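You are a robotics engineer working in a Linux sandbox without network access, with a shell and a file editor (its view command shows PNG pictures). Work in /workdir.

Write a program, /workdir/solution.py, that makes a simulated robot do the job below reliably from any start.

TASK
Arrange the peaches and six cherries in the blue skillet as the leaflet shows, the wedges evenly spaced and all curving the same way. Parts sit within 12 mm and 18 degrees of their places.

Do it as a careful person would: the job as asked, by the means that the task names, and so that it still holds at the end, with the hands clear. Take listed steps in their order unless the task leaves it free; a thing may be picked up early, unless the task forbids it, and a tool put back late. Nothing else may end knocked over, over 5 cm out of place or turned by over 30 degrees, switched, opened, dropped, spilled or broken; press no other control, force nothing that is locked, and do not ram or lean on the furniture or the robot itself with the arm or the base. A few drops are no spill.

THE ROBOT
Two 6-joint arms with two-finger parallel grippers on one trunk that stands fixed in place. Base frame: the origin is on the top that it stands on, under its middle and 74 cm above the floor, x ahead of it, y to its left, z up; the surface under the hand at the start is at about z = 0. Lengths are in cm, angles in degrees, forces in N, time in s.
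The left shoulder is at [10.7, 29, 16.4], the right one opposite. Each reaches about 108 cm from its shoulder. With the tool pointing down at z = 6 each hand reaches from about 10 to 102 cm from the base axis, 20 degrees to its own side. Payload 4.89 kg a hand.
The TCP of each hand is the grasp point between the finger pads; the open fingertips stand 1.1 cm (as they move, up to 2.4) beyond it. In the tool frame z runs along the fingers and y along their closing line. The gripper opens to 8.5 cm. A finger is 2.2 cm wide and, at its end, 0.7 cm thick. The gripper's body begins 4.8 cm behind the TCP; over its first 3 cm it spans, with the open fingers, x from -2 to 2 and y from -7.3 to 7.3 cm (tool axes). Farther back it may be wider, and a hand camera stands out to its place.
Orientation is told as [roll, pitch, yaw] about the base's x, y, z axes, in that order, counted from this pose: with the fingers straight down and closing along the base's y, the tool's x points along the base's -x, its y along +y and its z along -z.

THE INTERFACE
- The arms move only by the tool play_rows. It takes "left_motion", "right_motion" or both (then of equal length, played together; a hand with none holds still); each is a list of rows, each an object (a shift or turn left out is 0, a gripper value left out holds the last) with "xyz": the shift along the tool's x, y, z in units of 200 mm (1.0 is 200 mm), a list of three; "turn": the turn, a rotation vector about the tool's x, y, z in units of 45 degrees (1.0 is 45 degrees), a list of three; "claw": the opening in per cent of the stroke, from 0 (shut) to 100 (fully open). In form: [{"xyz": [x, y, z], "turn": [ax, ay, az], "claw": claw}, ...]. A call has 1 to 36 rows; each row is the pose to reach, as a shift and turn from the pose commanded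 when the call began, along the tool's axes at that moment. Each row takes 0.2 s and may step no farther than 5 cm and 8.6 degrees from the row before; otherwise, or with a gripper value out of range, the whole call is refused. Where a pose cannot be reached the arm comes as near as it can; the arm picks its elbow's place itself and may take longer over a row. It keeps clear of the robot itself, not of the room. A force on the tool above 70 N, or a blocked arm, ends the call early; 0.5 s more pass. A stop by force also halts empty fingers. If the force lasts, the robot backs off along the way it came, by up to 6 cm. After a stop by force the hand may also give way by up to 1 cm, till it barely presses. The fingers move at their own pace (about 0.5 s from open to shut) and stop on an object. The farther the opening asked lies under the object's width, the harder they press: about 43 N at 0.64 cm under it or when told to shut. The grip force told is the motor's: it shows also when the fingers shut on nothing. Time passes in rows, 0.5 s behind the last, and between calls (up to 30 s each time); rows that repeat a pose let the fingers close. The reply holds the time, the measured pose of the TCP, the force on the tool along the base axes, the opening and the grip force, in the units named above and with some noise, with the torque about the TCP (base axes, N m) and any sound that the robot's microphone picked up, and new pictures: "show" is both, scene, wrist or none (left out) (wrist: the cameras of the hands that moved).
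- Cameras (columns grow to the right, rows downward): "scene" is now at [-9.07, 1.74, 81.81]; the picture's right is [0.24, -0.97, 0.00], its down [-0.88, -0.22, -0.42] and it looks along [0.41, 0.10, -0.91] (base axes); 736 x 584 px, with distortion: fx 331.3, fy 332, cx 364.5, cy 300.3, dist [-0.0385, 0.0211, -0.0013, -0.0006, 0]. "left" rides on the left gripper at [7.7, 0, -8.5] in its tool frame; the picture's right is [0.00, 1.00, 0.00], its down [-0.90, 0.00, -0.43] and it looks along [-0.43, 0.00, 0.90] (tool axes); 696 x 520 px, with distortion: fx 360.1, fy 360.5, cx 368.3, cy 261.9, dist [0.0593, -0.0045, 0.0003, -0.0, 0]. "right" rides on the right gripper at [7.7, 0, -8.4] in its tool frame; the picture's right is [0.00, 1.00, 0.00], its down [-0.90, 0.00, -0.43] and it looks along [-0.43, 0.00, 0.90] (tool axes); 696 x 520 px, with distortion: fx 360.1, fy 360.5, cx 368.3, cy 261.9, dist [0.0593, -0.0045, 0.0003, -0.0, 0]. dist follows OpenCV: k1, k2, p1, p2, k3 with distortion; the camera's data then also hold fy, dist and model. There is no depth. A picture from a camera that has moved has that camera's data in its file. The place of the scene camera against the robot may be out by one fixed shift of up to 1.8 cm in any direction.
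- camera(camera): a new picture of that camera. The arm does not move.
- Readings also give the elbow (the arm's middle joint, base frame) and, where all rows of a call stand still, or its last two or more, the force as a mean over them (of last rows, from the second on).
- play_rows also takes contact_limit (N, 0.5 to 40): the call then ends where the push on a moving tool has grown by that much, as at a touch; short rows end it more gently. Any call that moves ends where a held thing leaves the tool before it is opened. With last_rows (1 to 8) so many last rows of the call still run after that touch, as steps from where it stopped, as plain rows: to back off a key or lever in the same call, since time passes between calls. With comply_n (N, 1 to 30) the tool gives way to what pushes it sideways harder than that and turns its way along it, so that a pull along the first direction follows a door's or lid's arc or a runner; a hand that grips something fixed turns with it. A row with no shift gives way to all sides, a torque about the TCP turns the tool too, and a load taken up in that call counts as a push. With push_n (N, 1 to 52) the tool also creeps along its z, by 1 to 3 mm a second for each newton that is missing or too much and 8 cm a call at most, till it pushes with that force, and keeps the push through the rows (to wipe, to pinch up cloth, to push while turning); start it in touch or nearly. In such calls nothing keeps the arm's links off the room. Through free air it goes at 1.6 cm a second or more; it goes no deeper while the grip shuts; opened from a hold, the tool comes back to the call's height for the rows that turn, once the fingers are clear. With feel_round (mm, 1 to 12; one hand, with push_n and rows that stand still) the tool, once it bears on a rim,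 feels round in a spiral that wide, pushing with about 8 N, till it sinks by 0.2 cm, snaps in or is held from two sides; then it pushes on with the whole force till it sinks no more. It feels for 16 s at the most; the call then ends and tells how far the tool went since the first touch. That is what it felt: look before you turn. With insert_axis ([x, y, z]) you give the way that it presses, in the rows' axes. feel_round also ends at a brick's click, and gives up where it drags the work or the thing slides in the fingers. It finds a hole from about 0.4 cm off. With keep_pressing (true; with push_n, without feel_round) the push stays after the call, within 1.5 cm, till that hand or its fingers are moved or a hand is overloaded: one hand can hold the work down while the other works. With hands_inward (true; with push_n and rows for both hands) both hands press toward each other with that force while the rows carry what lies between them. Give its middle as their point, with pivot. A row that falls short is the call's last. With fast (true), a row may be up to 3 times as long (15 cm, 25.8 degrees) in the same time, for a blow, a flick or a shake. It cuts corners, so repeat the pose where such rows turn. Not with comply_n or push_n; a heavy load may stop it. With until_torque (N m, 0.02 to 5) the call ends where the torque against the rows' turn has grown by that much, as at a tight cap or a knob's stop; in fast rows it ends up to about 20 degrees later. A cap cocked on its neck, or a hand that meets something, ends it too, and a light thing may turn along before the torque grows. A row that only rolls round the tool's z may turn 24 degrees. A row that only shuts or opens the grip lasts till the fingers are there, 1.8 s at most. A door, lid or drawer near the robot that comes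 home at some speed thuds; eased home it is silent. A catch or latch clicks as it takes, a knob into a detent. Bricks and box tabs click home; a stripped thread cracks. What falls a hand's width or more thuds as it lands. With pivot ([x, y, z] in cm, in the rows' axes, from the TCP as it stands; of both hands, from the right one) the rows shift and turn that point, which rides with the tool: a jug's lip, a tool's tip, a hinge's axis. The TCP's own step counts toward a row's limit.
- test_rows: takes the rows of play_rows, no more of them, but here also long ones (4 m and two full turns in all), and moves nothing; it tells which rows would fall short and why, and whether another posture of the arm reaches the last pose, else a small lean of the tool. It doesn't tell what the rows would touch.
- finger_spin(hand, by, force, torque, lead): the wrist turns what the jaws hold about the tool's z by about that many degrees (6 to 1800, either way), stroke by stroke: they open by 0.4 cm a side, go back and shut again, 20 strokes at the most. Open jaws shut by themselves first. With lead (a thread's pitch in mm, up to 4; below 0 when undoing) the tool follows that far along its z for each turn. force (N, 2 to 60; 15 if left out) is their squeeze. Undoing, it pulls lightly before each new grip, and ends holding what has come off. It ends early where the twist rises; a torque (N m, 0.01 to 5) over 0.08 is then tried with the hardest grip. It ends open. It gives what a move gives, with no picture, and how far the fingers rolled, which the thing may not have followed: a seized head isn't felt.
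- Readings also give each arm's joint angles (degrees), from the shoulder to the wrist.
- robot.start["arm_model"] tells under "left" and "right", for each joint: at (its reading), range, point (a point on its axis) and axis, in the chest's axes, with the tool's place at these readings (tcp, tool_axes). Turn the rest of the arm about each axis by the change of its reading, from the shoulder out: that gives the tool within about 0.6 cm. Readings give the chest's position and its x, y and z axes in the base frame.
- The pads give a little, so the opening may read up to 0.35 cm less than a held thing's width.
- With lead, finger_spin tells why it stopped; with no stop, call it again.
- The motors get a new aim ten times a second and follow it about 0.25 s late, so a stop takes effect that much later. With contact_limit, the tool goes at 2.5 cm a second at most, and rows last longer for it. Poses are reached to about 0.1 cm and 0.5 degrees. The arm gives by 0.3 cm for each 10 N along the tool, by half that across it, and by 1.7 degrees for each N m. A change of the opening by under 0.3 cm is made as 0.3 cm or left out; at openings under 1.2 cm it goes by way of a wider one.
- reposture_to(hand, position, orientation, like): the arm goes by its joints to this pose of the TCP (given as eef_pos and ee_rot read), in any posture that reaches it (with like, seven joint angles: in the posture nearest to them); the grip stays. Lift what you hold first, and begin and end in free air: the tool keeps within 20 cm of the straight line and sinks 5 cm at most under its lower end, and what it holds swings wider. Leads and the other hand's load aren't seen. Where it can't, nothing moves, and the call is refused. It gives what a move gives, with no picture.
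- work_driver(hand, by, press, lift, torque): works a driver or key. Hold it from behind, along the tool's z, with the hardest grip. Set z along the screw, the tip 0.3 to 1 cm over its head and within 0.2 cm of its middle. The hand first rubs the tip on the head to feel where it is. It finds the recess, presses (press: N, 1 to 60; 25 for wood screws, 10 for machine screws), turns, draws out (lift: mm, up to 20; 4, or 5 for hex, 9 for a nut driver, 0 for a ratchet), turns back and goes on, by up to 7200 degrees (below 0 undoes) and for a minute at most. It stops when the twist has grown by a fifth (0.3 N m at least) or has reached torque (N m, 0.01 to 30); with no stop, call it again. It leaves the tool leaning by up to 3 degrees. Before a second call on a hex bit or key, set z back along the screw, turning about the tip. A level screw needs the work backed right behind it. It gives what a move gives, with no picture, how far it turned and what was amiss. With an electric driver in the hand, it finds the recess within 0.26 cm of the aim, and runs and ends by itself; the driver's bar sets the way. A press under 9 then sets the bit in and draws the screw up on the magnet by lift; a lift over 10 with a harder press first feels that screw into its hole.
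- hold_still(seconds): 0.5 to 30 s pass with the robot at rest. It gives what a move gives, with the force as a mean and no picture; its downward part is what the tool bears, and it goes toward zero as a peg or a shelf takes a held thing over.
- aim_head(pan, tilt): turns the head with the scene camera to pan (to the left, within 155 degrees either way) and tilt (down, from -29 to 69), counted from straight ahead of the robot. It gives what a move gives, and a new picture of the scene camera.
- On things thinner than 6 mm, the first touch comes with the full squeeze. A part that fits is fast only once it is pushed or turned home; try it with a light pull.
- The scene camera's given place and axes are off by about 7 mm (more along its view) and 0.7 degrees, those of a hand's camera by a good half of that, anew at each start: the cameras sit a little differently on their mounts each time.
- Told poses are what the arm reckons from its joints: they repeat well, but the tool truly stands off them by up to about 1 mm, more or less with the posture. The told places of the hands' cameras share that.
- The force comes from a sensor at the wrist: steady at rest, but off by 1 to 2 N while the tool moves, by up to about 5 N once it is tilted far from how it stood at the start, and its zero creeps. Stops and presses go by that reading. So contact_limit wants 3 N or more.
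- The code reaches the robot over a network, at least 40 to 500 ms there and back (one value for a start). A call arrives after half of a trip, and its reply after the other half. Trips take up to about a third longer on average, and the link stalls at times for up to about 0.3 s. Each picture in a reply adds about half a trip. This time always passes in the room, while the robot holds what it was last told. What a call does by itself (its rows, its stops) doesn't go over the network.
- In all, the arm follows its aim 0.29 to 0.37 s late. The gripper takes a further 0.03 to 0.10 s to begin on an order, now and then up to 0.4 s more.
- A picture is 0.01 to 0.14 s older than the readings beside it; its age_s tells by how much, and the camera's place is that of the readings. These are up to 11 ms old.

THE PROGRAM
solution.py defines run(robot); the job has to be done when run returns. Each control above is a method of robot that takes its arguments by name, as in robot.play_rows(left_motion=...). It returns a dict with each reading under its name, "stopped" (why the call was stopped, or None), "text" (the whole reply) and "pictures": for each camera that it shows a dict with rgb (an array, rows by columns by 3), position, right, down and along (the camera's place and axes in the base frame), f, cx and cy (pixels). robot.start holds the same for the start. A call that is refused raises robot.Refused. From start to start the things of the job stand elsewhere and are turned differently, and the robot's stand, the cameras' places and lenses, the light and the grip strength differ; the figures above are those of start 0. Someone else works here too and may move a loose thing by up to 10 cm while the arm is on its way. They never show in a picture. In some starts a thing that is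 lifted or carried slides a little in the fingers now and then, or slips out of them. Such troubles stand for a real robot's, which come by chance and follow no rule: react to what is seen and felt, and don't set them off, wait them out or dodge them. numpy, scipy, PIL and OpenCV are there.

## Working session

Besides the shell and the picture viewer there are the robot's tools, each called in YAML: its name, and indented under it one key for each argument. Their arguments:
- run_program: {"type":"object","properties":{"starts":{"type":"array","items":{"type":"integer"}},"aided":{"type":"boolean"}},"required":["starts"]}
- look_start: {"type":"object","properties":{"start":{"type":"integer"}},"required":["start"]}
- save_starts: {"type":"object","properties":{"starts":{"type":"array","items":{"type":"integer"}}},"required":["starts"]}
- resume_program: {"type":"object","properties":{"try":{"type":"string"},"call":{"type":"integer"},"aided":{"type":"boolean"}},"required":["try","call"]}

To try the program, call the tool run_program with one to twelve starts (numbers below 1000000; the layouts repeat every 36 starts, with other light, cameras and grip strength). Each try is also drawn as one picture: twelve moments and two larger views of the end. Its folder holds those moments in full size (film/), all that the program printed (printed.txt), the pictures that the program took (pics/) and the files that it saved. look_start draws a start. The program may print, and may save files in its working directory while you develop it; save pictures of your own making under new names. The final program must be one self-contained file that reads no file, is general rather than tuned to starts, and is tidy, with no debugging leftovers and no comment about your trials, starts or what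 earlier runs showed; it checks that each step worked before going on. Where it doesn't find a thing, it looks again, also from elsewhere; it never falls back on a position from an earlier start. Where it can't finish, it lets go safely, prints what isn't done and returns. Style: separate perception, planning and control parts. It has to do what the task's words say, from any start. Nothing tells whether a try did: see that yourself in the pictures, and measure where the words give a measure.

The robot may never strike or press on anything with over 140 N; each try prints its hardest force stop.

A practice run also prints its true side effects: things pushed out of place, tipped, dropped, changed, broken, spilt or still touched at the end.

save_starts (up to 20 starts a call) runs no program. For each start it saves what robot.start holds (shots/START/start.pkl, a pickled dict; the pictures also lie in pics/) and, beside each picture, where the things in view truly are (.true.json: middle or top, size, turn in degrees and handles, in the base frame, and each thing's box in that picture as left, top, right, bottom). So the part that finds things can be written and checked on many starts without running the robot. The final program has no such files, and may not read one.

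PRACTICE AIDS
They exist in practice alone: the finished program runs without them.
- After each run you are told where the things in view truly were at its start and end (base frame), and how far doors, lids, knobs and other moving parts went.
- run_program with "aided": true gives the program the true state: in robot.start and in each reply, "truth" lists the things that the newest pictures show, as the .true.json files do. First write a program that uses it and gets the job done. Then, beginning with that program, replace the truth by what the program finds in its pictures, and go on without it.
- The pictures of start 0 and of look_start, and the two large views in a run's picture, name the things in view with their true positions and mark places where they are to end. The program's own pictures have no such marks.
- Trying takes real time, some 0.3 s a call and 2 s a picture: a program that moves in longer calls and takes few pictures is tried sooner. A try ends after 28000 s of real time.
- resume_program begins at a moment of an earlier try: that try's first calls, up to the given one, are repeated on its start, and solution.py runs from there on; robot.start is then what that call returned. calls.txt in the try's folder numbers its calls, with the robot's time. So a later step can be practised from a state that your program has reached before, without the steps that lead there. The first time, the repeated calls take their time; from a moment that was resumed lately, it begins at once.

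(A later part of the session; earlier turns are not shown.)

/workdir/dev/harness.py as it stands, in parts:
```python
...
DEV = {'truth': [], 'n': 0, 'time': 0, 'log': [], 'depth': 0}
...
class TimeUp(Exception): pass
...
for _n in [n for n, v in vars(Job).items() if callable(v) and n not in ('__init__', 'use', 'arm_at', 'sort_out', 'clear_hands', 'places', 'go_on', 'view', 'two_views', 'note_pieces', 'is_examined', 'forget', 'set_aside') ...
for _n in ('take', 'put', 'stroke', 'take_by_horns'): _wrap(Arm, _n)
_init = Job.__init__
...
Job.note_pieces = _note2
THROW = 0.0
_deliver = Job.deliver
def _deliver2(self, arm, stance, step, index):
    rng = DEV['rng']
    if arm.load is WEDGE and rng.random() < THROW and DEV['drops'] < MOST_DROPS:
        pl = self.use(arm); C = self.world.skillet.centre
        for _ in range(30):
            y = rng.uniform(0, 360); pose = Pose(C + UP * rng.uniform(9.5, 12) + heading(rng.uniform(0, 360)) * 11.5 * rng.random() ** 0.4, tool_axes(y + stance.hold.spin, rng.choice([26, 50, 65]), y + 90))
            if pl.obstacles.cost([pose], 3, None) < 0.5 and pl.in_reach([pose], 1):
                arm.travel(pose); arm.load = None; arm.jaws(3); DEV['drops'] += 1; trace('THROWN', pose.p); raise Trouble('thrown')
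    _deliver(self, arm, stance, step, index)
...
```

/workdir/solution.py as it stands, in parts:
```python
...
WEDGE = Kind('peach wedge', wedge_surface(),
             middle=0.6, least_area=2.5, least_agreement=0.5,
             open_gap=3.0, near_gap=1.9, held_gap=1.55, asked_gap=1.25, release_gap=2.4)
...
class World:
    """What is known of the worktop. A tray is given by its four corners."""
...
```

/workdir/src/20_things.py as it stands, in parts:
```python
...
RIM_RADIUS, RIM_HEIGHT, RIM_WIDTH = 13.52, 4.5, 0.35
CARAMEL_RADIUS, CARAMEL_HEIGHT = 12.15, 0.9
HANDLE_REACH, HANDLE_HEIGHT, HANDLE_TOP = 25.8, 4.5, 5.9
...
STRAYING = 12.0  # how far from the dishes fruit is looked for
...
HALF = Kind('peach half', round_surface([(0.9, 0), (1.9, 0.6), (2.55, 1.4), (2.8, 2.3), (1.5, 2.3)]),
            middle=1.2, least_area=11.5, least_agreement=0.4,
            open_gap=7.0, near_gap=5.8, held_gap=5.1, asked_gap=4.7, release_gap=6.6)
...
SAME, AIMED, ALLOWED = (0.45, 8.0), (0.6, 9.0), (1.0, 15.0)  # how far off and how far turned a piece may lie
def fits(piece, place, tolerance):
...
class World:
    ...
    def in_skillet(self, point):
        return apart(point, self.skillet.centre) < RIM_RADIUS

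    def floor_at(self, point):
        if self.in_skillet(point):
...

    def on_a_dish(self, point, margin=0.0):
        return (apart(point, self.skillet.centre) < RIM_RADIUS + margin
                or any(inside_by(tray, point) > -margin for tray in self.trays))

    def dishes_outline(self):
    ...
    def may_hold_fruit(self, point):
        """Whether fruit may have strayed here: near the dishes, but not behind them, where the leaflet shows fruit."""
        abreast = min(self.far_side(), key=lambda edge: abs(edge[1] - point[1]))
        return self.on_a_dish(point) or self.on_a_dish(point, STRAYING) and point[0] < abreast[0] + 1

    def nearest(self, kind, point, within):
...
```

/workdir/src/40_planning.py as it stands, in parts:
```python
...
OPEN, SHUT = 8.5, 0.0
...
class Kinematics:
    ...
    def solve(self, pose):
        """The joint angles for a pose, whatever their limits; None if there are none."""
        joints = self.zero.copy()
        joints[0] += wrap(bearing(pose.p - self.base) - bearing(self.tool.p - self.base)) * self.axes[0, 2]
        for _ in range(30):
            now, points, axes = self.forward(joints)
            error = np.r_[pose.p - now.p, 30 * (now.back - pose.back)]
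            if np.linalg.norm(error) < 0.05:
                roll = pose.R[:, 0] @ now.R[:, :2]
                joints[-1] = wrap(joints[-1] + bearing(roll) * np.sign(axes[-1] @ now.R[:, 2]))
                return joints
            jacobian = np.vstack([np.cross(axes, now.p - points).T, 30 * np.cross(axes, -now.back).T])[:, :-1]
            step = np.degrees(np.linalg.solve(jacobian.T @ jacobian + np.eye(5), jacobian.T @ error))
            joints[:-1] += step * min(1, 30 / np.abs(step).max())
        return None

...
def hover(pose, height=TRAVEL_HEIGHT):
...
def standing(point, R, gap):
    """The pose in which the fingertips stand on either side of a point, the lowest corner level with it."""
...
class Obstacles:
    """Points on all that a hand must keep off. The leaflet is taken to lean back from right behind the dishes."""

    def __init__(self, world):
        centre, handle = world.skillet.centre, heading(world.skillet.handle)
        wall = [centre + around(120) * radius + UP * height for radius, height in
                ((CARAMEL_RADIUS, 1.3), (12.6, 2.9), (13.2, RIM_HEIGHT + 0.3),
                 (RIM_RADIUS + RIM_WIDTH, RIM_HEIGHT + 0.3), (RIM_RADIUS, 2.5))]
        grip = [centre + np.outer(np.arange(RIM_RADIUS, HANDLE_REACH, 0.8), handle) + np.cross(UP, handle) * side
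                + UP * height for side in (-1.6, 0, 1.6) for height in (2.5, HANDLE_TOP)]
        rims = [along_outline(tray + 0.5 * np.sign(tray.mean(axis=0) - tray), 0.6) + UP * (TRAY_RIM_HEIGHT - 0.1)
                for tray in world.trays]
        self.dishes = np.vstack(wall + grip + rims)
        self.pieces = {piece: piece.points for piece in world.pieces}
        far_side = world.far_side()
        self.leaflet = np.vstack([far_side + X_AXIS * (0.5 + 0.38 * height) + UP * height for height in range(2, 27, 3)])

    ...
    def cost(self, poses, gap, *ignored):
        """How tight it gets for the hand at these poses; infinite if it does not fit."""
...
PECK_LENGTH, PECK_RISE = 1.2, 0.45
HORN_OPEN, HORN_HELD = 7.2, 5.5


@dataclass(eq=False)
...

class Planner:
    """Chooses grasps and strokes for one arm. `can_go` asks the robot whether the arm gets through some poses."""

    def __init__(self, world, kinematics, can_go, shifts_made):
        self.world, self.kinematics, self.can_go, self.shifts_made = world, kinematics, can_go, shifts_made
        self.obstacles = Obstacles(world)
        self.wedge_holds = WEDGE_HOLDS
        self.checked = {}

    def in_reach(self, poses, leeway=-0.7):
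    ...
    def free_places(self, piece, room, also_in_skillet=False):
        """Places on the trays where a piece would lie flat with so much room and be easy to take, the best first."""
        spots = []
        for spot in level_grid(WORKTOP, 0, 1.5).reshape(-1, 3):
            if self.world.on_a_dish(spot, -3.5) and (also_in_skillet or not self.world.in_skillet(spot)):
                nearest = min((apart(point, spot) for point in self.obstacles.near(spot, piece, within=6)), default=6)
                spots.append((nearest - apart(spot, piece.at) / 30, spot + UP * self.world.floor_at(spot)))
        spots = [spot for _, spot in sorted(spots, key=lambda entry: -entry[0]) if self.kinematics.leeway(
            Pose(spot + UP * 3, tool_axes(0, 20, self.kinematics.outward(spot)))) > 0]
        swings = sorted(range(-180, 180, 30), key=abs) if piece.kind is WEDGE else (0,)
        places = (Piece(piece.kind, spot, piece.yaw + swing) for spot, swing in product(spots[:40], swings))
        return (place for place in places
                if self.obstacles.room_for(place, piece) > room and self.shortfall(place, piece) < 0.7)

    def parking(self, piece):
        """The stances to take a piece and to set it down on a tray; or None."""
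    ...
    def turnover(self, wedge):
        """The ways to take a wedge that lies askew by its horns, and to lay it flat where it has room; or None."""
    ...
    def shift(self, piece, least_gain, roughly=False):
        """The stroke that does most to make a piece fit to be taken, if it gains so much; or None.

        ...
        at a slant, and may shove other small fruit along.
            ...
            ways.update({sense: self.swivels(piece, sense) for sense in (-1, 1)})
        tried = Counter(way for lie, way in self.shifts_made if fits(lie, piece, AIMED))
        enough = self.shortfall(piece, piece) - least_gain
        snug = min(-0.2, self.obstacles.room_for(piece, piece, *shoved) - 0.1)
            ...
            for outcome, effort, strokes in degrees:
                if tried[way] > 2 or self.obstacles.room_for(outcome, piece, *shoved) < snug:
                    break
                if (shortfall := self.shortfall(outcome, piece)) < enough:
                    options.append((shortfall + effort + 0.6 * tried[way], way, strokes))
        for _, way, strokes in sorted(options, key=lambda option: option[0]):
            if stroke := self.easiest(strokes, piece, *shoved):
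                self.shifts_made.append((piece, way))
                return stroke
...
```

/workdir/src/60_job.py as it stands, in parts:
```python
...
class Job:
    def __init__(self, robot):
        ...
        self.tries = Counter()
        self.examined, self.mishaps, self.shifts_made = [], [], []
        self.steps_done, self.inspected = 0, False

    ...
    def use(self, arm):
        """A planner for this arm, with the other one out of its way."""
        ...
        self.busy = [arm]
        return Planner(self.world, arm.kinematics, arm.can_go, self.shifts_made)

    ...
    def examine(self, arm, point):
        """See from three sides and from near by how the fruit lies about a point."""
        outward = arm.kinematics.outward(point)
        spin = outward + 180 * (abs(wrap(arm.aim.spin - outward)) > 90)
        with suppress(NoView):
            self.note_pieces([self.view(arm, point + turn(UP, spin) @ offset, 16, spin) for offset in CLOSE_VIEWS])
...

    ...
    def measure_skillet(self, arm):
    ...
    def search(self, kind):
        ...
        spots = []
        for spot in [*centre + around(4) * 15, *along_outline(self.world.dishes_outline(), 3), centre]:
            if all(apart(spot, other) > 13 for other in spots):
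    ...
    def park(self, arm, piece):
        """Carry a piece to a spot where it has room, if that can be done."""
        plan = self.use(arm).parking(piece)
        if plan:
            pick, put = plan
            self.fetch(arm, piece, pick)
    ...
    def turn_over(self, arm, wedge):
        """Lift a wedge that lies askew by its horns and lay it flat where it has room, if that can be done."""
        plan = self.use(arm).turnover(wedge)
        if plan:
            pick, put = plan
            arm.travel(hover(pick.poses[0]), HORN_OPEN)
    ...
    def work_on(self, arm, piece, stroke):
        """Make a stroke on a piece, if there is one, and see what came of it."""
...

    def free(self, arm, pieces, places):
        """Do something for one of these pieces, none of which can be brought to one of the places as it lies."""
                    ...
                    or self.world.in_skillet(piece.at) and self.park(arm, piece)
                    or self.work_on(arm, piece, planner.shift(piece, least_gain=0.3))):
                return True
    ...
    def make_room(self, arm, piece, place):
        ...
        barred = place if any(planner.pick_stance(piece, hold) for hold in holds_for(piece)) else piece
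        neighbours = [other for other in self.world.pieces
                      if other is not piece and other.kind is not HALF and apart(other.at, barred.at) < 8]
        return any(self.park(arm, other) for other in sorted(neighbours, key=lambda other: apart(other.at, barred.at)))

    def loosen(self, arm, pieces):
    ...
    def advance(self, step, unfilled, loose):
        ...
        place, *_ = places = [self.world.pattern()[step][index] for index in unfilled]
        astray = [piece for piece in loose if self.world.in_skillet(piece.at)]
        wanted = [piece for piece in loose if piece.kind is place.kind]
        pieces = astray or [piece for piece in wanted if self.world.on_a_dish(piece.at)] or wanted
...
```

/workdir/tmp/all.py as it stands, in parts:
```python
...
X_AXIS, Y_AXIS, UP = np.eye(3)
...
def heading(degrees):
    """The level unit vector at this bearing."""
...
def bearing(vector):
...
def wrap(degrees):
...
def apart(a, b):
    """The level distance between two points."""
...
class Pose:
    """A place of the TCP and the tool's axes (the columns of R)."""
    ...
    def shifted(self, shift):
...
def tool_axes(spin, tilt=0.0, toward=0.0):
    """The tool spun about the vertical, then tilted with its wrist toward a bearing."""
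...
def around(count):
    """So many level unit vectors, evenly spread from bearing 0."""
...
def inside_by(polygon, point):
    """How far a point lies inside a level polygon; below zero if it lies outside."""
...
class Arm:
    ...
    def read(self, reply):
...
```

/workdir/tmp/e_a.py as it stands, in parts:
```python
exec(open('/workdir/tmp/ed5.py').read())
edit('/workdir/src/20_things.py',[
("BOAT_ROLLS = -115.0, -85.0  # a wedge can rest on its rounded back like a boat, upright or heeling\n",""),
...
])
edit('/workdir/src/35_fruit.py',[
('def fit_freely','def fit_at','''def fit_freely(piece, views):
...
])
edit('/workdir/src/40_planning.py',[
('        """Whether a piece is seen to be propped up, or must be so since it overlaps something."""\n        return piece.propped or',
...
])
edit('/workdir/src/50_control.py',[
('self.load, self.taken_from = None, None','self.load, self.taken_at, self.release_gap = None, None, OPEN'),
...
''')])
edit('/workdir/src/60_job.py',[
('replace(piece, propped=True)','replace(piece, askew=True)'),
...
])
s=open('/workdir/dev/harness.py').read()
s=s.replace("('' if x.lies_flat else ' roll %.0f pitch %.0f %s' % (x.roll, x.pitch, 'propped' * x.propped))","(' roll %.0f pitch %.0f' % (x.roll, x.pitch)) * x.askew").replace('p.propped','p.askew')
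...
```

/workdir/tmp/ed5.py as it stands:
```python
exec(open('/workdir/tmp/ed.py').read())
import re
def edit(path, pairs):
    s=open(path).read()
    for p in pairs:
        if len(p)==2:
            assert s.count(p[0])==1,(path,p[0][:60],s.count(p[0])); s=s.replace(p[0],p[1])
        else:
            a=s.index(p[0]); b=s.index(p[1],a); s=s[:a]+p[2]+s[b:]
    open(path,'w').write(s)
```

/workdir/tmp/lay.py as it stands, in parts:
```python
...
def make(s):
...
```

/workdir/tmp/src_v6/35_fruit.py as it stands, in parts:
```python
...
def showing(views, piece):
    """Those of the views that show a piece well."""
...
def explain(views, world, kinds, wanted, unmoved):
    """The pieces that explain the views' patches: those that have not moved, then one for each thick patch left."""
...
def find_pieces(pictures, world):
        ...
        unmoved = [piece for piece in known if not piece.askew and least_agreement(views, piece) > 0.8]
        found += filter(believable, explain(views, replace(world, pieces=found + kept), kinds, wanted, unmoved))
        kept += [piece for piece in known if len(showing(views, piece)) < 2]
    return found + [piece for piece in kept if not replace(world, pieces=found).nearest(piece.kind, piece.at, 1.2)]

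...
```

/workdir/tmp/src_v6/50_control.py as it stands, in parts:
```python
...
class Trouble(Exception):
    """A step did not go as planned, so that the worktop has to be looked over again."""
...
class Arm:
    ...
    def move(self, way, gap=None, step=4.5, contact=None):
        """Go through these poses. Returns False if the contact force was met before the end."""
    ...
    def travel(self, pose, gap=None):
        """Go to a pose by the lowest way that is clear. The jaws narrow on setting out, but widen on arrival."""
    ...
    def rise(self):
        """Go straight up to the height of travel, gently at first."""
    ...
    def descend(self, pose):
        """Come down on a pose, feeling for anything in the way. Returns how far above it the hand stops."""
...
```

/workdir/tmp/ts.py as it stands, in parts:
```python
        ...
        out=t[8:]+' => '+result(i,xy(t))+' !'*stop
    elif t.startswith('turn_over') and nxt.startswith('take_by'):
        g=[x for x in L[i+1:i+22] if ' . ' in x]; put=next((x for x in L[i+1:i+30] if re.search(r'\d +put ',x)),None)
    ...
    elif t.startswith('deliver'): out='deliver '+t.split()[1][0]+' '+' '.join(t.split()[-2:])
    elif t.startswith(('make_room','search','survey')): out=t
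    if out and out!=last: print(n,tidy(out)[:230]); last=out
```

run_program:
  starts: [8,24,31]
  aided: true

```text
start 8: the program ran to its end; ended at 325 s after 228 calls; force stops 0; side effects: none; picture: runs/055_start8/film.png
truly, at the start (base frame, cm): peach wedge middle [31.0, 54.3, 1.1], turned -1.0 degrees; peach wedge middle [31.0, 48.8, 1.1], turned 4.0 degrees; peach wedge middle [30.9, 43.3, 1.1], turned -7.0 degrees; peach wedge middle [30.8, 37.8, 1.1], turned 3.0 degrees; peach wedge middle [30.8, 32.3, 1.1], turned 1.0 degrees; peach wedge middle [40.2, 54.2, 1.1], turned -6.0 degrees; peach wedge middle [40.2, 48.7, 1.1], turned 5.0 degrees; peach wedge middle [40.1, 43.2, 1.1], turned -3.0 degrees; peach wedge middle [40.0, 37.7, 1.1], turned -3.0 degrees; peach wedge middle [40.0, 32.2, 1.1], turned 5.0 degrees; peach half middle [22.3, -9.6, 1.7], turned -108.0 degrees; candied cherry middle [18.2, -14.8, 1.3], turned -108.0 degrees; candied cherry middle [16.8, -19.0, 1.3], turned -58.0 degrees; candied cherry middle [15.5, -23.2, 1.3], turned -8.0 degrees; candied cherry middle [22.7, -16.3, 1.3], turned 42.0 degrees; candied cherry middle [21.4, -20.5, 1.3], turned 92.0 degrees
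truly, at the end (base frame, cm): peach wedge middle [31.1, 54.3, 1.1], turned -2.0 degrees; peach wedge middle [31.0, 48.8, 1.1], turned 4.0 degrees; peach wedge middle [30.9, 43.3, 1.1], turned -7.0 degrees; peach wedge middle [30.8, 37.8, 1.1], turned 3.0 degrees; peach wedge middle [30.9, 32.5, 1.1], turned 1.0 degrees; peach wedge middle [40.2, 53.8, 1.1], turned -1.0 degrees; peach wedge middle [40.3, 48.8, 1.1], turned 5.0 degrees; peach wedge middle [40.2, 43.3, 1.1], turned -2.0 degrees; peach wedge middle [40.2, 37.9, 1.1], turned 1.0 degrees; peach wedge middle [40.2, 32.4, 1.1], turned 5.0 degrees; peach half middle [22.3, -9.8, 1.7], turned -108.0 degrees; candied cherry middle [18.1, -15.0, 1.3], turned -108.0 degrees; candied cherry middle [16.7, -19.2, 1.3], turned -58.0 degrees; candied cherry middle [15.4, -23.3, 1.3], turned -8.0 degrees; candied cherry middle [22.6, -16.5, 1.3], turned 42.0 degrees; candied cherry middle [21.3, -20.7, 1.3], turned 92.0 degrees
h.15 off 0.0 lean 15 6.33/0.0 6.03/0.2 5.74/0.1 5.48/3.3 5.33/5.5 up 5.11/0.0 was [40.38 54.32  0.5 ]/-7 [40.2 53.7  1.1]/0 t25
h0 off 0.0 lean 15 6.33/0.1 5.99/0.1 5.77/1.4 5.51/4.4 up 5.37/0.0 was [31.07 54.39  0.5 ]/0 [31.1 54.2  1.1]/-1 t25
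feel off 0.6 lean -15 floor -0.23 6.36/0.1 6.03/0.0 5.70/4.9 up 5.81/0.0 was [40.29 48.79  0.5 ]/5 [40.3 48.8  1.1]/5 t25
h.15 off 0.0 lean -15 6.33/0.0 5.99/0.1 5.74/0.0 5.48/1.2 5.25/6.0 up 5.03/0.1 was [40.14 32.22  0.5 ]/5 [40.1 32.3  1.1]/5 t25
noreach [31.03 48.87  0.5 ]
noreach [30.96 37.82  0.5 ]
noreach [31.   43.35  0.5 ]
h0 off 0.0 lean 0 6.36/0.0 6.07/0.9 5.81/6.0 up 5.62/0.1 was [30.94 32.3   0.5 ]/1 [30.9 32.5  1.1]/2 t25
feel off 0.6 lean 0 floor -0.25 6.36/0.1 6.03/0.1 5.85/4.4 up 5.85/4.3 carried 3.4 was [40.23 37.74  0.5 ]/-4 [40.2 37.9  1.1]/1 t25
h.15 off 0.6 lean 0 6.29/0.1 5.99/0.0 5.85/3.2 5.62/7.9 up 5.40/0.1 was [40.22 43.28  0.5 ]/-2 [40.2 43.3  1.1]/-2 t25
draw -90 True early 0.0 [([-0.0, 12.0, 6.0], False), ([0.0, 13.0, 11.0], False), ([-2.0, 14.0, 16.0], False), ([-0.0, 15.0, 11.0], False)] moved [-0.18 -2.7   0.  ] turned 1.7
draw 90 False early 0.0 [([-1.0, -9.0, -0.0], False), ([-1.0, -11.0, 6.0], False), ([-2.0, -14.0, 11.0], False), ([-0.0, -10.0, 6.0], False)] moved [0.07 2.95 0.  ] turned -0.5
draw 180 True early 0.0 [([9.0, 1.0, 2.0], False), ([13.0, 1.0, 12.0], False), ([15.0, 1.0, 15.0], False), ([11.0, 0.0, 10.0], False)] moved [-2.91  0.01  0.  ] turned 1.2
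draw -20 True early 0.0 [([-10.0, 3.0, 5.0], False), ([-12.0, 5.0, 9.0], False), ([-13.0, 4.0, 12.0], False), ([-12.0, 3.0, 9.0], False)] moved [ 2.7 -0.9  0. ] turned -0.2
475.84531712532043

start 24: the program ran to its end; ended at 272 s after 225 calls; force stops 0; side effects: none; picture: runs/055_start24/film.png
truly, at the start (base frame, cm): peach wedge middle [23.7, 35.8, 1.1], turned -2.0 degrees; peach wedge middle [23.5, 30.3, 1.1], turned 2.0 degrees; peach wedge middle [23.2, 24.8, 1.1], turned -8.0 degrees; peach wedge middle [23.0, 19.3, 1.1], turned 1.0 degrees; peach wedge middle [22.7, 13.8, 1.1], turned -1.0 degrees; peach wedge middle [32.9, 35.4, 1.1], turned -8.0 degrees; peach wedge middle [32.7, 29.9, 1.1], turned 3.0 degrees; peach wedge middle [32.4, 24.4, 1.1], turned -5.0 degrees; peach wedge middle [32.2, 18.9, 1.1], turned -5.0 degrees; peach wedge middle [31.9, 13.4, 1.1], turned 3.0 degrees; peach half middle [28.3, -29.9, 1.7], turned -58.0 degrees; candied cherry middle [29.6, -36.4, 1.3], turned -58.0 degrees; candied cherry middle [31.9, -40.2, 1.3], turned -8.0 degrees; candied cherry middle [34.2, -43.9, 1.3], turned 42.0 degrees; candied cherry middle [33.7, -33.9, 1.3], turned 92.0 degrees; candied cherry middle [36.0, -37.6, 1.3], turned 142.0 degrees
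truly, at the end (base frame, cm): peach wedge middle [23.5, 30.3, 1.1], turned 2.0 degrees; peach wedge middle [23.2, 24.8, 1.1], turned -8.0 degrees; peach wedge middle [23.0, 19.7, 1.1], turned 5.0 degrees; peach wedge middle [22.9, 13.7, 1.1], turned 0.0 degrees; peach wedge middle [33.1, 35.6, 1.1], turned -9.0 degrees; peach wedge middle [32.8, 30.2, 1.1], turned 7.0 degrees; peach wedge middle [32.7, 24.7, 1.1], turned -1.0 degrees; peach wedge middle [32.5, 19.1, 1.1], turned -4.0 degrees; peach wedge middle [32.1, 13.7, 1.1], turned 8.0 degrees; peach half middle [28.4, -30.8, 1.7], turned -58.0 degrees; candied cherry middle [29.6, -37.3, 1.3], turned -58.0 degrees; candied cherry middle [32.0, -41.1, 1.3], turned -8.0 degrees; candied cherry middle [34.3, -44.8, 1.3], turned 42.0 degrees; candied cherry middle [33.7, -34.9, 1.3], turned 92.0 degrees; candied cherry middle [36.0, -38.6, 1.3], turned 142.0 degrees; candied cherry middle [38.4, -42.3, 1.3], turned -168.0 degrees
h.15 off 0.0 lean 0 6.33/0.0 6.03/0.0 5.85/2.5 5.67/6.4 up 5.40/0.2 was [33.03 35.27  0.5 ]/-7 [33.1 35.5  1.1]/-8 t25
noreach [23.8  35.71  0.5 ]
feel off 0.0 lean 15 floor -0.22 6.33/0.1 6.00/0.0 5.76/0.1 5.52/3.6 up 5.37/0.1 was [22.84 13.65  0.5 ]/-1 [22.8 13.6  1.1]/1 t25
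h.15 off 0.6 lean 0 6.36/0.0 6.03/0.0 5.85/3.2 5.67/7.3 up 5.37/0.2 was [32.43 18.74  0.5 ]/-6 [32.5 19.   1.1]/-4 t25
h0 off 0.0 lean 0 6.36/0.0 6.09/1.1 5.85/5.2 up 5.67/0.0 was [32.86 29.8   0.5 ]/2 [32.8 30.1  1.1]/7 t25
feel off 0.0 lean 0 floor -0.27 6.36/0.0 6.09/0.1 5.88/4.7 up 5.73/0.1 was [32.63 24.26  0.5 ]/-6 [32.7 24.7  1.1]/-1 t25
h.15 off 0.0 lean 0 6.33/0.0 6.03/0.1 5.85/2.6 5.67/5.8 up 5.40/0.1 was [32.1  13.23  0.5 ]/2 [32.1 13.7  1.1]/8 t25
noreach [23.39 24.68  0.5 ]
feel off 0.0 lean 0 floor -0.25 6.33/0.1 6.03/0.5 5.88/4.0 up 5.73/0.0 was [23.09 19.15  0.5 ]/0 [23.  19.7  1.1]/5 t25
noreach [23.63 30.19  0.5 ]
draw -90 True early 0.0 [([0.0, 11.0, 7.0], False), ([0.0, 15.0, 13.0], False), ([-1.0, 16.0, 16.0], False), ([-1.0, 17.0, 15.0], False)] moved [-0.25 -2.93  0.  ] turned 1.8
draw 90 False early 0.0 [([-1.0, -8.0, 1.0], False), ([-0.0, -10.0, 5.0], False), ([-1.0, -14.0, 10.0], False), ([0.0, -14.0, 13.0], False)] moved [0.11 2.54 0.  ] turned -0.6
draw 180 True early 0.0 [([10.0, 1.0, 3.0], False), ([10.0, -1.0, 4.0], False), ([14.0, 2.0, 14.0], False), ([14.0, 0.0, 12.0], False)] moved [-2.9  -0.07  0.  ] turned 1.9
draw -20 True early 0.0 [([-9.0, 5.0, 6.0], False), ([-12.0, 5.0, 11.0], False), ([-14.0, 5.0, 16.0], False), ([-14.0, 5.0, 14.0], False)] moved [ 2.61 -1.02  0.  ] turned -1.3
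400.8808043003082

start 31: the program ran to its end; ended at 340 s after 216 calls; force stops 0; side effects: none; picture: runs/055_start31/film.png
truly, at the start (base frame, cm): peach wedge middle [29.0, 49.5, 1.1], turned 10.0 degrees; peach wedge middle [30.0, 44.1, 1.1], turned 15.0 degrees; peach wedge middle [31.0, 38.7, 1.1], turned 4.0 degrees; peach wedge middle [31.9, 33.3, 1.1], turned 14.0 degrees; peach wedge middle [32.9, 27.9, 1.1], turned 12.0 degrees; peach wedge middle [38.1, 51.2, 1.1], turned 5.0 degrees; peach wedge middle [39.0, 45.8, 1.1], turned 16.0 degrees; peach wedge middle [40.0, 40.4, 1.1], turned 8.0 degrees; peach wedge middle [41.0, 34.9, 1.1], turned 8.0 degrees; peach wedge middle [42.0, 29.5, 1.1], turned 16.0 degrees; peach half middle [23.4, -15.2, 1.7], turned -110.0 degrees; candied cherry middle [19.0, -20.2, 1.3], turned -110.0 degrees; candied cherry middle [17.5, -24.3, 1.3], turned -60.0 degrees; candied cherry middle [16.0, -28.4, 1.3], turned -10.0 degrees; candied cherry middle [23.6, -21.8, 1.3], turned 40.0 degrees; candied cherry middle [22.0, -26.0, 1.3], turned 90.0 degrees
truly, at the end (base frame, cm): peach wedge middle [29.0, 49.5, 1.1], turned 10.0 degrees; peach wedge middle [30.0, 44.1, 1.1], turned 15.0 degrees; peach wedge middle [31.0, 38.7, 1.1], turned 4.0 degrees; peach wedge middle [31.9, 33.3, 1.1], turned 14.0 degrees; peach wedge middle [33.0, 28.2, 1.1], turned 11.0 degrees; peach wedge middle [38.3, 51.6, 1.0], turned 5.0 degrees; peach wedge middle [39.0, 46.3, 1.1], turned 17.0 degrees; peach wedge middle [40.2, 40.9, 1.1], turned 8.0 degrees; peach wedge middle [41.0, 34.3, 1.1], turned 23.0 degrees; peach wedge middle [42.1, 29.7, 1.1], turned 17.0 degrees; peach half middle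 [23.4, -15.2, 1.7], turned -110.0 degrees; candied cherry middle [19.0, -20.2, 1.3], turned -110.0 degrees; candied cherry middle [17.5, -24.3, 1.3], turned -60.0 degrees; candied cherry middle [16.0, -28.4, 1.3], turned -10.0 degrees; candied cherry middle [23.6, -21.8, 1.3], turned 40.0 degrees; candied cherry middle [22.0, -26.0, 1.3], turned 90.0 degrees
noreach [29.08 49.68  0.5 ]
h0 off 0.6 lean 15 6.32/0.0 6.05/0.0 5.75/0.0 5.48/4.5 up 5.32/0.0 was [42.14 29.57  0.5 ]/16 [42.1 29.5  1.1]/18 t25
feel off 0.0 lean 0 floor -0.21 6.32/0.0 6.05/0.6 5.83/2.2 5.64/6.8 up 5.40/0.1 was [40.28 40.47  0.5 ]/8 [40.2 40.9  1.1]/8 t25
h.15 off 0.0 lean 15 6.32/0.0 5.99/0.0 5.72/0.1 5.43/1.1 5.29/4.6 up 5.00/0.1 was [41.21 35.04  0.5 ]/7 [41.  34.2  1.1]/24 t25
h0 off 0.0 lean 0 6.32/0.1 6.05/1.0 5.97/2.5 5.67/10.3 up 5.67/9.7 carried 10.1 was [39.16 45.9   0.5 ]/16 [39.  46.2  1.1]/18 t25
feel off 0.0 lean -15 floor -0.21 6.29/0.0 5.99/0.2 5.72/0.3 5.48/3.1 5.16/2.3 up 5.08/0.1 was [38.25 51.34  0.5 ]/4 [38.3 51.5  1. ]/5 t24
noreach [32.15 33.38  0.5 ]
h0 off 0.0 lean -15 6.29/0.1 5.99/0.1 5.81/1.5 5.59/4.7 up 5.37/0.0 was [33.06 27.94  0.5 ]/12 [33.  28.2  1.1]/11 t25
noreach [30.1  44.21  0.5 ]
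noreach [31.16 38.78  0.5 ]
draw -90 True early 0.0 [([-1.0, 11.0, 6.0], False), ([1.0, 13.0, 11.0], False), ([1.0, 15.0, 14.0], False), ([-0.0, 13.0, 12.0], False)] moved [-0.18 -2.92  0.  ] turned 1.6
draw 90 False early 0.0 [([0.0, -11.0, 3.0], False), ([-1.0, -11.0, 9.0], False), ([1.0, -14.0, 13.0], False), ([-0.0, -8.0, 3.0], False)] moved [0.07 2.99 0.  ] turned -0.6
draw 180 True early 0.0 [([10.0, -0.0, 3.0], False), ([11.0, 2.0, 6.0], False), ([11.0, -1.0, 8.0], False), ([12.0, 0.0, 10.0], False)] moved [-2.67  0.04  0.  ] turned 1.5
draw -20 True early 0.0 [([-12.0, 3.0, 5.0], False), ([-12.0, 4.0, 9.0], False), ([-14.0, 4.0, 15.0], False), ([-11.0, 4.0, 12.0], False)] moved [ 2.77 -0.91  0.  ] turned -0.8
484.95374178886414
```

```bash
cd /workdir; for r in 054_start30 054_start11 054_start23 054_start10; do echo $r; awk '/ stroke fork/{print; n=0; on=1; next} on&&/ \. /{n++; if(n>=3&&n<=5)print; if(n>5)on=0}' runs/$r/trace.txt | sed -E 's/ +/ /g; s/stopped in row ([0-9]+).*/STOP \1/' | cut -c1-130 | grep -E "stroke|STOP" | head -24; done; python3 - <<'EOF'
exec(open('/workdir/tmp/lay.py').read())
G=[]
for s in range(36):
    S,W=make(s); G.append([round(-inside_by(t,W.skillet.centre)-13.87,1) for t in sorted(W.trays,key=lambda t:-t[:,1].mean())])
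print(G)
EOF
```

```text
054_start30
 571 649.8 stroke fork[[20.7 43.71 1.89] tilt 35 gap 1.4 len 1.0 -> wedge[21.47 40.53 0.5 ]/14]
 671 775.7 stroke fork[[19.74 34.29 1.2 ] tilt 18 gap 1.4 len 8.0 -> wedge[29.23 40.58 0.5 ]/18]
 675 784.5 . l 36 [21.63 34.86 3.69] gap 1.49 grip 1.2 F [-0.2 -0.8 3.7] STOP 9
 699 822.4 stroke fork[[20.54 34.33 1.2 ] tilt 18 gap 1.4 len 8.0 -> wedge[29.77 40.99 0.5 ]/20]
 703 831.1 . l 36 [22.57 35.06 3.61] gap 1.49 grip 1.3 F [-0.8 -0.9 3.8] STOP 8
 727 868.8 stroke fork[[21.6 34.73 1.2 ] tilt 18 gap 1.4 len 8.0 -> wedge[30.76 41.5 0.5 ]/20]
 731 877.7 . l 36 [23.55 35.42 3.61] gap 1.49 grip 0.6 F [-0.8 0.3 3.5] STOP 8
 807 958.6 stroke fork[[21.88 39.17 1.62] tilt 35 gap 1.4 len 3.0 -> wedge[27.5 36.68 0.5 ]/-40]
 811 967.6 . l 21 [23.74 37.51 3.77] gap 1.45 grip 0.9 F [ 0.5 -0.5 2.3] STOP 9
1044 1158.9 stroke fork[[20.92 40.21 1.84] tilt 18 gap 1.4 len 1.0 -> wedge[21.47 43.08 0.5 ]/-11]
1057 1183.1 stroke fork[[17.64 42.88 1.6 ] tilt 35 gap 1.4 len 5.0 -> wedge[26.45 43.53 0.5 ]/-11]
1061 1193.6 . l 35 [21.36 43.11 3.77] gap 1.49 grip 0.6 F [-0.1 0.2 3.4] STOP 15
1083 1211.2 stroke fork[[18.56 42.44 1.32] tilt 35 gap 1.4 len 5.0 -> wedge[27.05 43.21 0.5 ]/-11]
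1087 1220.4 . l 35 [21.13 42.57 3.2 ] gap 1.35 grip 0.1 F [0.5 0. 1.1] STOP 10
1109 1242.0 stroke fork[[20.22 42.33 1.67] tilt 35 gap 1.4 len 7.0 -> wedge[30.32 43.25 0.5 ]/-11]
1113 1250.9 . l 36 [22.58 41.5 3.81] gap 1.39 grip 0.4 F [0.5 0.1 2. ] STOP 9
1165 1299.5 stroke fork[[21.04 43.32 1.91] tilt 35 gap 1.4 len 3.0 -> wedge[26.5 42.23 0.5 ]/-27]
1169 1308.3 . l 21 [23.33 42.19 3.94] gap 1.39 grip 1.0 F [-0.8 -0.5 4.1] STOP 8
1201 1326.4 stroke fork[[20.77 43.11 1.62] tilt 35 gap 1.4 len 2.0 -> wedge[25.82 42.24 0.5 ]/-26]
1205 1335.1 . l 14 [23.22 41.91 3.77] gap 1.49 grip 0.7 F [-0.7 0.1 2.5] STOP 8
1237 1354.2 stroke fork[[21.05 42.75 1.39] tilt 35 gap 1.4 len 2.0 -> wedge[26.47 41.9 0.5 ]/-24]
054_start11
 438 633.4 stroke fork[[20.81 40.72 1.68] tilt 35 gap 1.4 len 3.0 -> wedge[27.11 39.14 0.5 ]/-30]
 442 645.2 . l 21 [24.34 39.92 3.76] gap 1.44 grip 0.3 F [-0.5 -0.5 0.8] STOP 16
054_start23
054_start10
 324 426.4 stroke fork[[23.47 25.91 1.92] tilt 35 gap 1.4 len 6.0 -> wedge[30.15 32.64 0.5 ]/-119]
 328 439.5 . l 35 [28.53 29.85 4.14] gap 1.43 grip 0.3 F [ 0.7 -1.8 2. ] STOP 29
 351 469.5 stroke fork[[24.32 30.42 1.74] tilt 18 gap 1.4 len 3.0 -> wedge[28.71 28.36 0.5 ]/-115]
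 355 480.2 . l 21 [27.14 28.98 4.21] gap 1.43 grip 0.1 F [-1. -0.6 3.4] STOP 15
[[4.4, 1.9], [6.9, 8.6], [3.2, 0.7], [6.9, 5.5], [5.2, 1.0], [4.6, -0.1], [3.9, 0.3], [4.3, 6.7], [7.0, 1.3], [1.9, 1.0], [1.8, 6.4], [3.8, 1.3], [2.8, 1.9], [2.6, -0.3], [5.9, 7.4], [5.1, 6.4], [3.6, 6.0], [2.7, 4.9], [6.2, 1.4], [3.6, 6.4], [2.9, 6.3], [4.5, 1.2], [3.3, 0.4], [2.8, 3.4], [3.7, 1.1], [5.4, 0.7], [2.6, 7.3], [4.3, 8.0], [2.1, 6.4], [5.8, 2.4], [5.1, 4.2], [0.7, 6.2], [5.5, 5.2], [4.7, 2.8], [4.6, 4.4], [1.4, 7.3]]
```

```bash
cd /workdir; cat > tmp/e1.py <<'EOF'
exec(open('/workdir/tmp/ed5.py').read())
edit('/workdir/src/20_things.py',[
('middle=1.2, least_area=11.5, least_agreement=0.4,','middle=1.2, least_area=11.5, least_agreement=-0.15,'),
('''        return apart(point, self.skillet.centre) < RIM_RADIUS

''','''        return apart(point, self.skillet.centre) < CARAMEL_RADIUS + 0.6

    def beside_skillet(self, point, within):
        """Whether a point lies on the worktop, no farther than this from under the skillet's rim."""
        return not self.on_a_dish(point) and apart(point, self.skillet.centre) < RIM_RADIUS + within

'''),
('''    def on_a_dish(self, point, margin=0.0):
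        return (apart(point, self.skillet.centre) < RIM_RADIUS + margin
                or any(inside_by(tray, point) > -margin for tray in self.trays))
''','''    def on_a_dish(self, point):
        return self.floor_at(point) > 0

    def near_a_dish(self, point, within):
        """Whether a point lies no farther than this outside the rim of a dish; below zero, so far inside it."""
        return (apart(point, self.skillet.centre) < RIM_RADIUS + within
                or any(inside_by(tray, point) > -within for tray in self.trays))
'''),
('return self.on_a_dish(point) or self.on_a_dish(point, STRAYING) and point[0] < abreast[0] + 1',
 'return self.near_a_dish(point, STRAYING if point[0] < abreast[0] + 1 else 0)'),
])
edit('/workdir/src/35_fruit.py',[
('''        found += filter(believable, explain(views, replace(world, pieces=found + kept), kinds, wanted, unmoved))
        kept += [piece for piece in known if len(showing(views, piece)) < 2]
''','''        seen = explain(views, replace(world, pieces=found + kept), kinds, wanted, unmoved)
        found += filter(believable, seen)
        kept += [piece for piece in known
                 if len(showing(views, piece)) < 2 or replace(world, pieces=seen).nearest(piece.kind, piece.at, 1.2)]
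''')])
edit('/workdir/src/40_planning.py',[
('''    """Points on all that a hand must keep off. The leaflet is taken to lean back from right behind the dishes."""''',
'''    """Points on all that a hand must keep off, and on what it cannot come down to, under the skillet's flare.

    The leaflet is taken to lean back from right behind the dishes.
    """'''),
('''                 (RIM_RADIUS + RIM_WIDTH, RIM_HEIGHT + 0.3), (RIM_RADIUS, 2.5))]''','''                 *product([RIM_RADIUS + RIM_WIDTH], (0.6, 1.8, 3.3, RIM_HEIGHT + 0.3)))]'''),
('for height in (2.5, HANDLE_TOP)]','for height in (1.0, 3.5, HANDLE_TOP)]'),
('self.world.on_a_dish(spot, -3.5)','self.world.near_a_dish(spot, -3.5)'),
('''class Planner:
''','''class Attempts:
    """What has been tried on pieces, and how they lay at the time."""
    MOST = 3

    def __init__(self):
        self.made = []

    def note(self, piece, what):
        self.made.append((piece, what))

    def count(self, piece, what):
        return sum(what == other and fits(lie, piece, AIMED) for lie, other in self.made)

    def used_up(self, piece, what):
        return self.count(piece, what) >= self.MOST


class Planner:
'''),
('''can_go, shifts_made):
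        self.world, self.kinematics, self.can_go, self.shifts_made = world, kinematics, can_go, shifts_made''',
'''can_go, attempts):
        self.world, self.kinematics, self.can_go, self.attempts = world, kinematics, can_go, attempts'''),
('''        tried = Counter(way for lie, way in self.shifts_made if fits(lie, piece, AIMED))
''',''),
('if tried[way] > 2 or self','if self.attempts.used_up(piece, way) or self'),
('0.6 * tried[way], way','0.6 * self.attempts.count(piece, way), way'),
('self.shifts_made.append((piece, way))','self.attempts.note(piece, way)'),
])
open('/workdir/src/40_planning.py','a').write('''
    # ------------------------------------------------------------ drawing the skillet along

    def ways_from(self, piece):
        """Shifts of the skillet that leave more room beside a piece, the best first. None goes toward the leaflet."""
        def worth(shift):
            shoving = max((RIM_RADIUS - 0.5 + inside_by(tray, centre + shift) for tray in self.world.trays), default=0)
            return apart(centre + shift, piece.at) - 0.6 * max(0.0, shoving)

        centre = self.world.skillet.centre
        shifts = [length * heading(bearing(centre - piece.at) + swing)
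                  for length in (2.8, LONGEST_DRAW) for swing in range(-75, 90, 15)]
        return sorted((shift for shift in shifts if shift[0] < 0.5), key=worth, reverse=True)

    def draw(self, shifts):
        """The first of these shifts that a fingertip inside the skillet's wall can make, and its pose; or None."""
        for shift, spin in product(shifts, (90, -90)):
            point = self.world.skillet.centre + (CARAMEL_RADIUS - 0.5) * heading(bearing(shift)) + UP * (RIM_HEIGHT - 1)
            pose = standing(point, tool_axes(bearing(shift) + spin), SHUT)
            if self.obstacles.cost([pose], SHUT) < 4.5 and self.in_reach([pose, pose.shifted(shift)], 0.0):
                return shift, pose
        return None
''')
edit('/workdir/src/40_planning.py',[('HORN_OPEN, HORN_HELD = 7.2, 5.5\n','HORN_OPEN, HORN_HELD = 7.2, 5.5\nLONGEST_DRAW = 3.6\n')])
open('/workdir/src/50_control.py','a').write('''
    def draw(self, shift, pose):
        """Draw the skillet along with a fingertip, starting above the place for it."""
        if self.descend(pose) > 0.3:
            raise Trouble('a fingertip met something at the wall of the skillet')
        ahead = heading(bearing(shift))
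        self.move([pose.shifted(shift + 0.3 * ahead)], step=0.3, contact=35)
        self.move([self.aim.shifted(-0.6 * ahead)])
        self.rise()
''')
edit('/workdir/src/60_job.py',[
('''        self.examined, self.mishaps, self.shifts_made = [], [], []
''','''        self.examined, self.mishaps, self.attempts = [], [], Attempts()
        self.drawn_by = None
'''),
('arm.can_go, self.shifts_made)','arm.can_go, self.attempts)'),
('''        """See from three sides and from near by how the fruit lies about a point."""
        outward = arm.kinematics.outward(point)
        spin = outward + 180 * (abs(wrap(arm.aim.spin - outward)) > 90)
''','''        """See from three sides and from near by how the fruit lies about a point, if need be under the skillet's flare."""
        outward = arm.kinematics.outward(point)
        spin = outward + 180 * (abs(wrap(arm.aim.spin - outward)) > 90)
        if self.world.beside_skillet(point, 5):
            spin = bearing(self.world.skillet.centre - point)
'''),
('*centre + around(4) * 15, ','*centre + around(8) * 21, '),
('''        plan = self.use(arm).parking(piece)
        if plan:
''','''        plan = not self.attempts.used_up(piece, 'parking') and self.use(arm).parking(piece)
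        if plan:
            self.attempts.note(piece, 'parking')
'''),
('''        plan = self.use(arm).turnover(wedge)
        if plan:
''','''        plan = not self.attempts.used_up(wedge, 'turning over') and self.use(arm).turnover(wedge)
        if plan:
            self.attempts.note(wedge, 'turning over')
'''),
('''    def free(self, arm''','''    def draw_skillet(self, arm, piece=None):
        """Draw the skillet a little away from a piece. If it has been drawn away already, draw it back instead."""
        planner = self.use(arm)
        plan = planner.draw(planner.ways_from(piece) if self.drawn_by is None else [-self.drawn_by])
        if plan:
            shift, pose = plan
            arm.travel(hover(pose), SHUT)
            arm.draw(shift, pose)
            self.drawn_by = shift if self.drawn_by is None else None
            self.world.skillet.centre += shift
            self.world.pieces = [other for other in self.world.pieces if other.at[2] < CARAMEL_HEIGHT]
            self.measure_skillet(arm)
        return bool(plan)

    def uncover(self, arm, piece):
        """Move the skillet for the sake of a piece that lies under or close to its flare, if that can be done."""
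        if (self.attempts.used_up(piece, 'uncovering')
                or not self.world.beside_skillet(piece.at, 5 if self.drawn_by is None else 1.5)
                or not self.draw_skillet(arm, piece)):
            return False
        self.attempts.note(piece, 'uncovering')
        self.examine(arm, piece.at)
        return True

    def free(self, arm'''),
('''                    or self.work_on(arm, piece, planner.shift(piece, least_gain=0.3))):''','''                    or self.uncover(arm, piece)
                    or self.work_on(arm, piece, planner.shift(piece, least_gain=0.3))):'''),
('''        neighbours = [other for other in self.world.pieces
                      if other is not piece and other.kind is not HALF and apart(other.at, barred.at) < 8]
''','''        neighbours = [other for other in self.world.pieces
                      if other is not piece and other.kind is not HALF and apart(other.at, barred.at) < 8
                      and self.world.in_skillet(other.at) == self.world.in_skillet(barred.at)]
'''),
('''        astray = [piece for piece in loose if self.world.in_skillet(piece.at)]
''','''        if self.drawn_by is not None and all(self.world.on_a_dish(piece.at) for piece in loose):
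            if any(map(self.draw_skillet, (self.left, self.right))):
                return None
        astray = [piece for piece in loose if self.world.in_skillet(piece.at)]
'''),
])
edit('/workdir/dev/harness.py',[
("pose = Pose(C + UP * rng.uniform(9.5, 12) + heading(rng.uniform(0, 360)) * 11.5 * rng.random() ** 0.4,","pose = Pose(C + UP * rng.uniform(9.5, 12) + spot(),"),
("        for _ in range(30):\n","""        mode = rng.choice(MODES); T = max((t.mean(axis=0) for t in self.world.trays), key=lambda m: m[1])
        def spot():
            if mode == 'gap': return heading(bearing(T - C) + rng.uniform(-35, 40)) * rng.uniform(14.5, 17.5)
            return heading(rng.uniform(0, 360)) * {'any': 11.5 * rng.random() ** 0.4, 'wall': rng.uniform(10, 12.5), 'half': rng.uniform(0, 1)}[mode]
        for _ in range(30):
"""),
("THROW = 0.0\n","THROW = 0.0; MODES = ['any']\n"),
("rng.choice([26, 50, 65])","rng.choice([26, 26, 50])"),
("'turn_over'" if False else "for _n in ('take', 'put', 'stroke', 'take_by_horns')","for _n in ('take', 'put', 'stroke', 'take_by_horns', 'draw')"),
])
edit('/workdir/tmp/ts.py',[("('make_room','search','survey')","('make_room','search','survey','draw ','loosen')")])
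for f in ('n2','n3'):
    s=open(f'/workdir/tmp/{f}.py').read().replace('ok,[])','ok,Attempts())').replace('H=[]','H=Attempts()'); open(f'/workdir/tmp/{f}.py','w').write(s)
EOF
python3 tmp/e1.py; grep -n "on_a_dish\|in_skillet" src/*.py | cut -c1-170; timeout 500 python3 tmp/n2.py 9 10 12 19 21 28 31 33 35 | cut -c1-200
```

```text
src/20_things.py:125:    def in_skillet(self, point):
src/20_things.py:130:        return not self.on_a_dish(point) and apart(point, self.skillet.centre) < RIM_RADIUS + within
src/20_things.py:133:        if self.in_skillet(point):
src/20_things.py:142:    def on_a_dish(self, point):
src/35_fruit.py:216:            return len(showing(views, piece)) > 1 and (world.on_a_dish(piece.at) or least_agreement(views, piece) > 0.4)
src/35_fruit.py:219:            return world.in_skillet(point) == inside and world.may_hold_fruit(point)
src/35_fruit.py:221:        known = [piece for piece in world.pieces if piece.kind in kinds and world.in_skillet(piece.at) == inside]
src/35_fruit.py:232:    view = Evidence(picture, piece.kind, world.skillet, world.in_skillet(piece.at))
src/40_planning.py:453:    def free_places(self, piece, room, also_in_skillet=False):
src/40_planning.py:457:            if self.world.near_a_dish(spot, -3.5) and (also_in_skillet or not self.world.in_skillet(spot)):
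src/40_planning.py:499:            for place in islice(self.free_places(wedge, room, also_in_skillet=True), 60):
src/60_job.py:120:            self.world.pieces = [piece for piece in self.world.pieces if not self.world.in_skillet(piece.at)]
src/60_job.py:287:                    or self.world.in_skillet(piece.at) and self.park(arm, piece)
src/60_job.py:299:                      and self.world.in_skillet(other.at) == self.world.in_skillet(barred.at)]
src/60_job.py:327:        if self.drawn_by is not None and all(self.world.on_a_dish(piece.at) for piece in loose):
src/60_job.py:330:        astray = [piece for piece in loose if self.world.in_skillet(piece.at)]
src/60_job.py:332:        pieces = astray or [piece for piece in wanted if self.world.on_a_dish(piece.at)] or wanted
9 h w w w w w w s-20 w s-40 w s-20 w s-20 w c c c c c 3s
10 h w w w w w s-25 w s-40 w s-40 w s-40 w s-40 w c c c c c 4s
12 h w w w w w W w W s-20 w s-20 w c c c c c 3s
19 h w w w W w w w s-20 w FORK8 w FORK8 FORK6 w c c c c c 8s
21 h w s-20 w s-20 w s-20 w s-20 w s-40 w s-30 s-30 w s-25 s-30 w FORK8 s-20 w c c c c c c 7s
28 h w w w w w w w s-40 w s-40 w c c c c c c 3s
31 h w w w w w W w W s-20 w s-20 w c c c c BLADE2 c 4s
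33 h w s-20 w s-20 w s-40 w s-30 w s-40 w s-25 s-30 w s-25 s-30 w FORK8 s-40 w FORK1 FORK4 s-30 s-30 w c c c c c 14s
35 h w w w w w s-40 w s-25 s-30 w s-25 s-20 w s-25 s-20 w s-30 s-25 w c(2.8,1.4) c(3.4,1.3) c c c 6s
```

```bash
cd /workdir; cat > tmp/e1.py <<'EOF'
exec(open('/workdir/tmp/ed5.py').read())
edit('/workdir/src/60_job.py',[
('''            self.world.skillet.centre += shift
            self.world.pieces = [other for other in self.world.pieces if other.at[2] < CARAMEL_HEIGHT]
''','''            self.world.pieces = [other for other in self.world.pieces if not self.world.in_skillet(other.at)]
            self.world.skillet = replace(self.world.skillet, centre=self.world.skillet.centre + shift)
''')])
EOF
python3 tmp/e1.py; cat > dev/drill.txt <<'EOF'
_pat=World.pattern
World.pattern=lambda self:_pat(self)[:2]
_adv=Job.advance
def _adv2(self,step,unfilled,loose):
    off=[p for p in loose if not self.world.on_a_dish(p.at) or self.world.in_skillet(p.at)]
    if DEV['drops']>=MOST_DROPS and not off and self.drawn_by is None and sum(p.kind is WEDGE for p in self.world.pieces)==10: print('DRILL DONE'); raise TimeUp()
    return _adv(self,step,unfilled,off or loose)
Job.advance=_adv2
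EOF
tmp/build.sh "THROW=0.75; MOST_DROPS=6; LIMIT=2100; SEED=1; MODES=['gap','gap','gap','gap','half']"; cat dev/drill.txt >> solution.py
```

```text
(no output)
```

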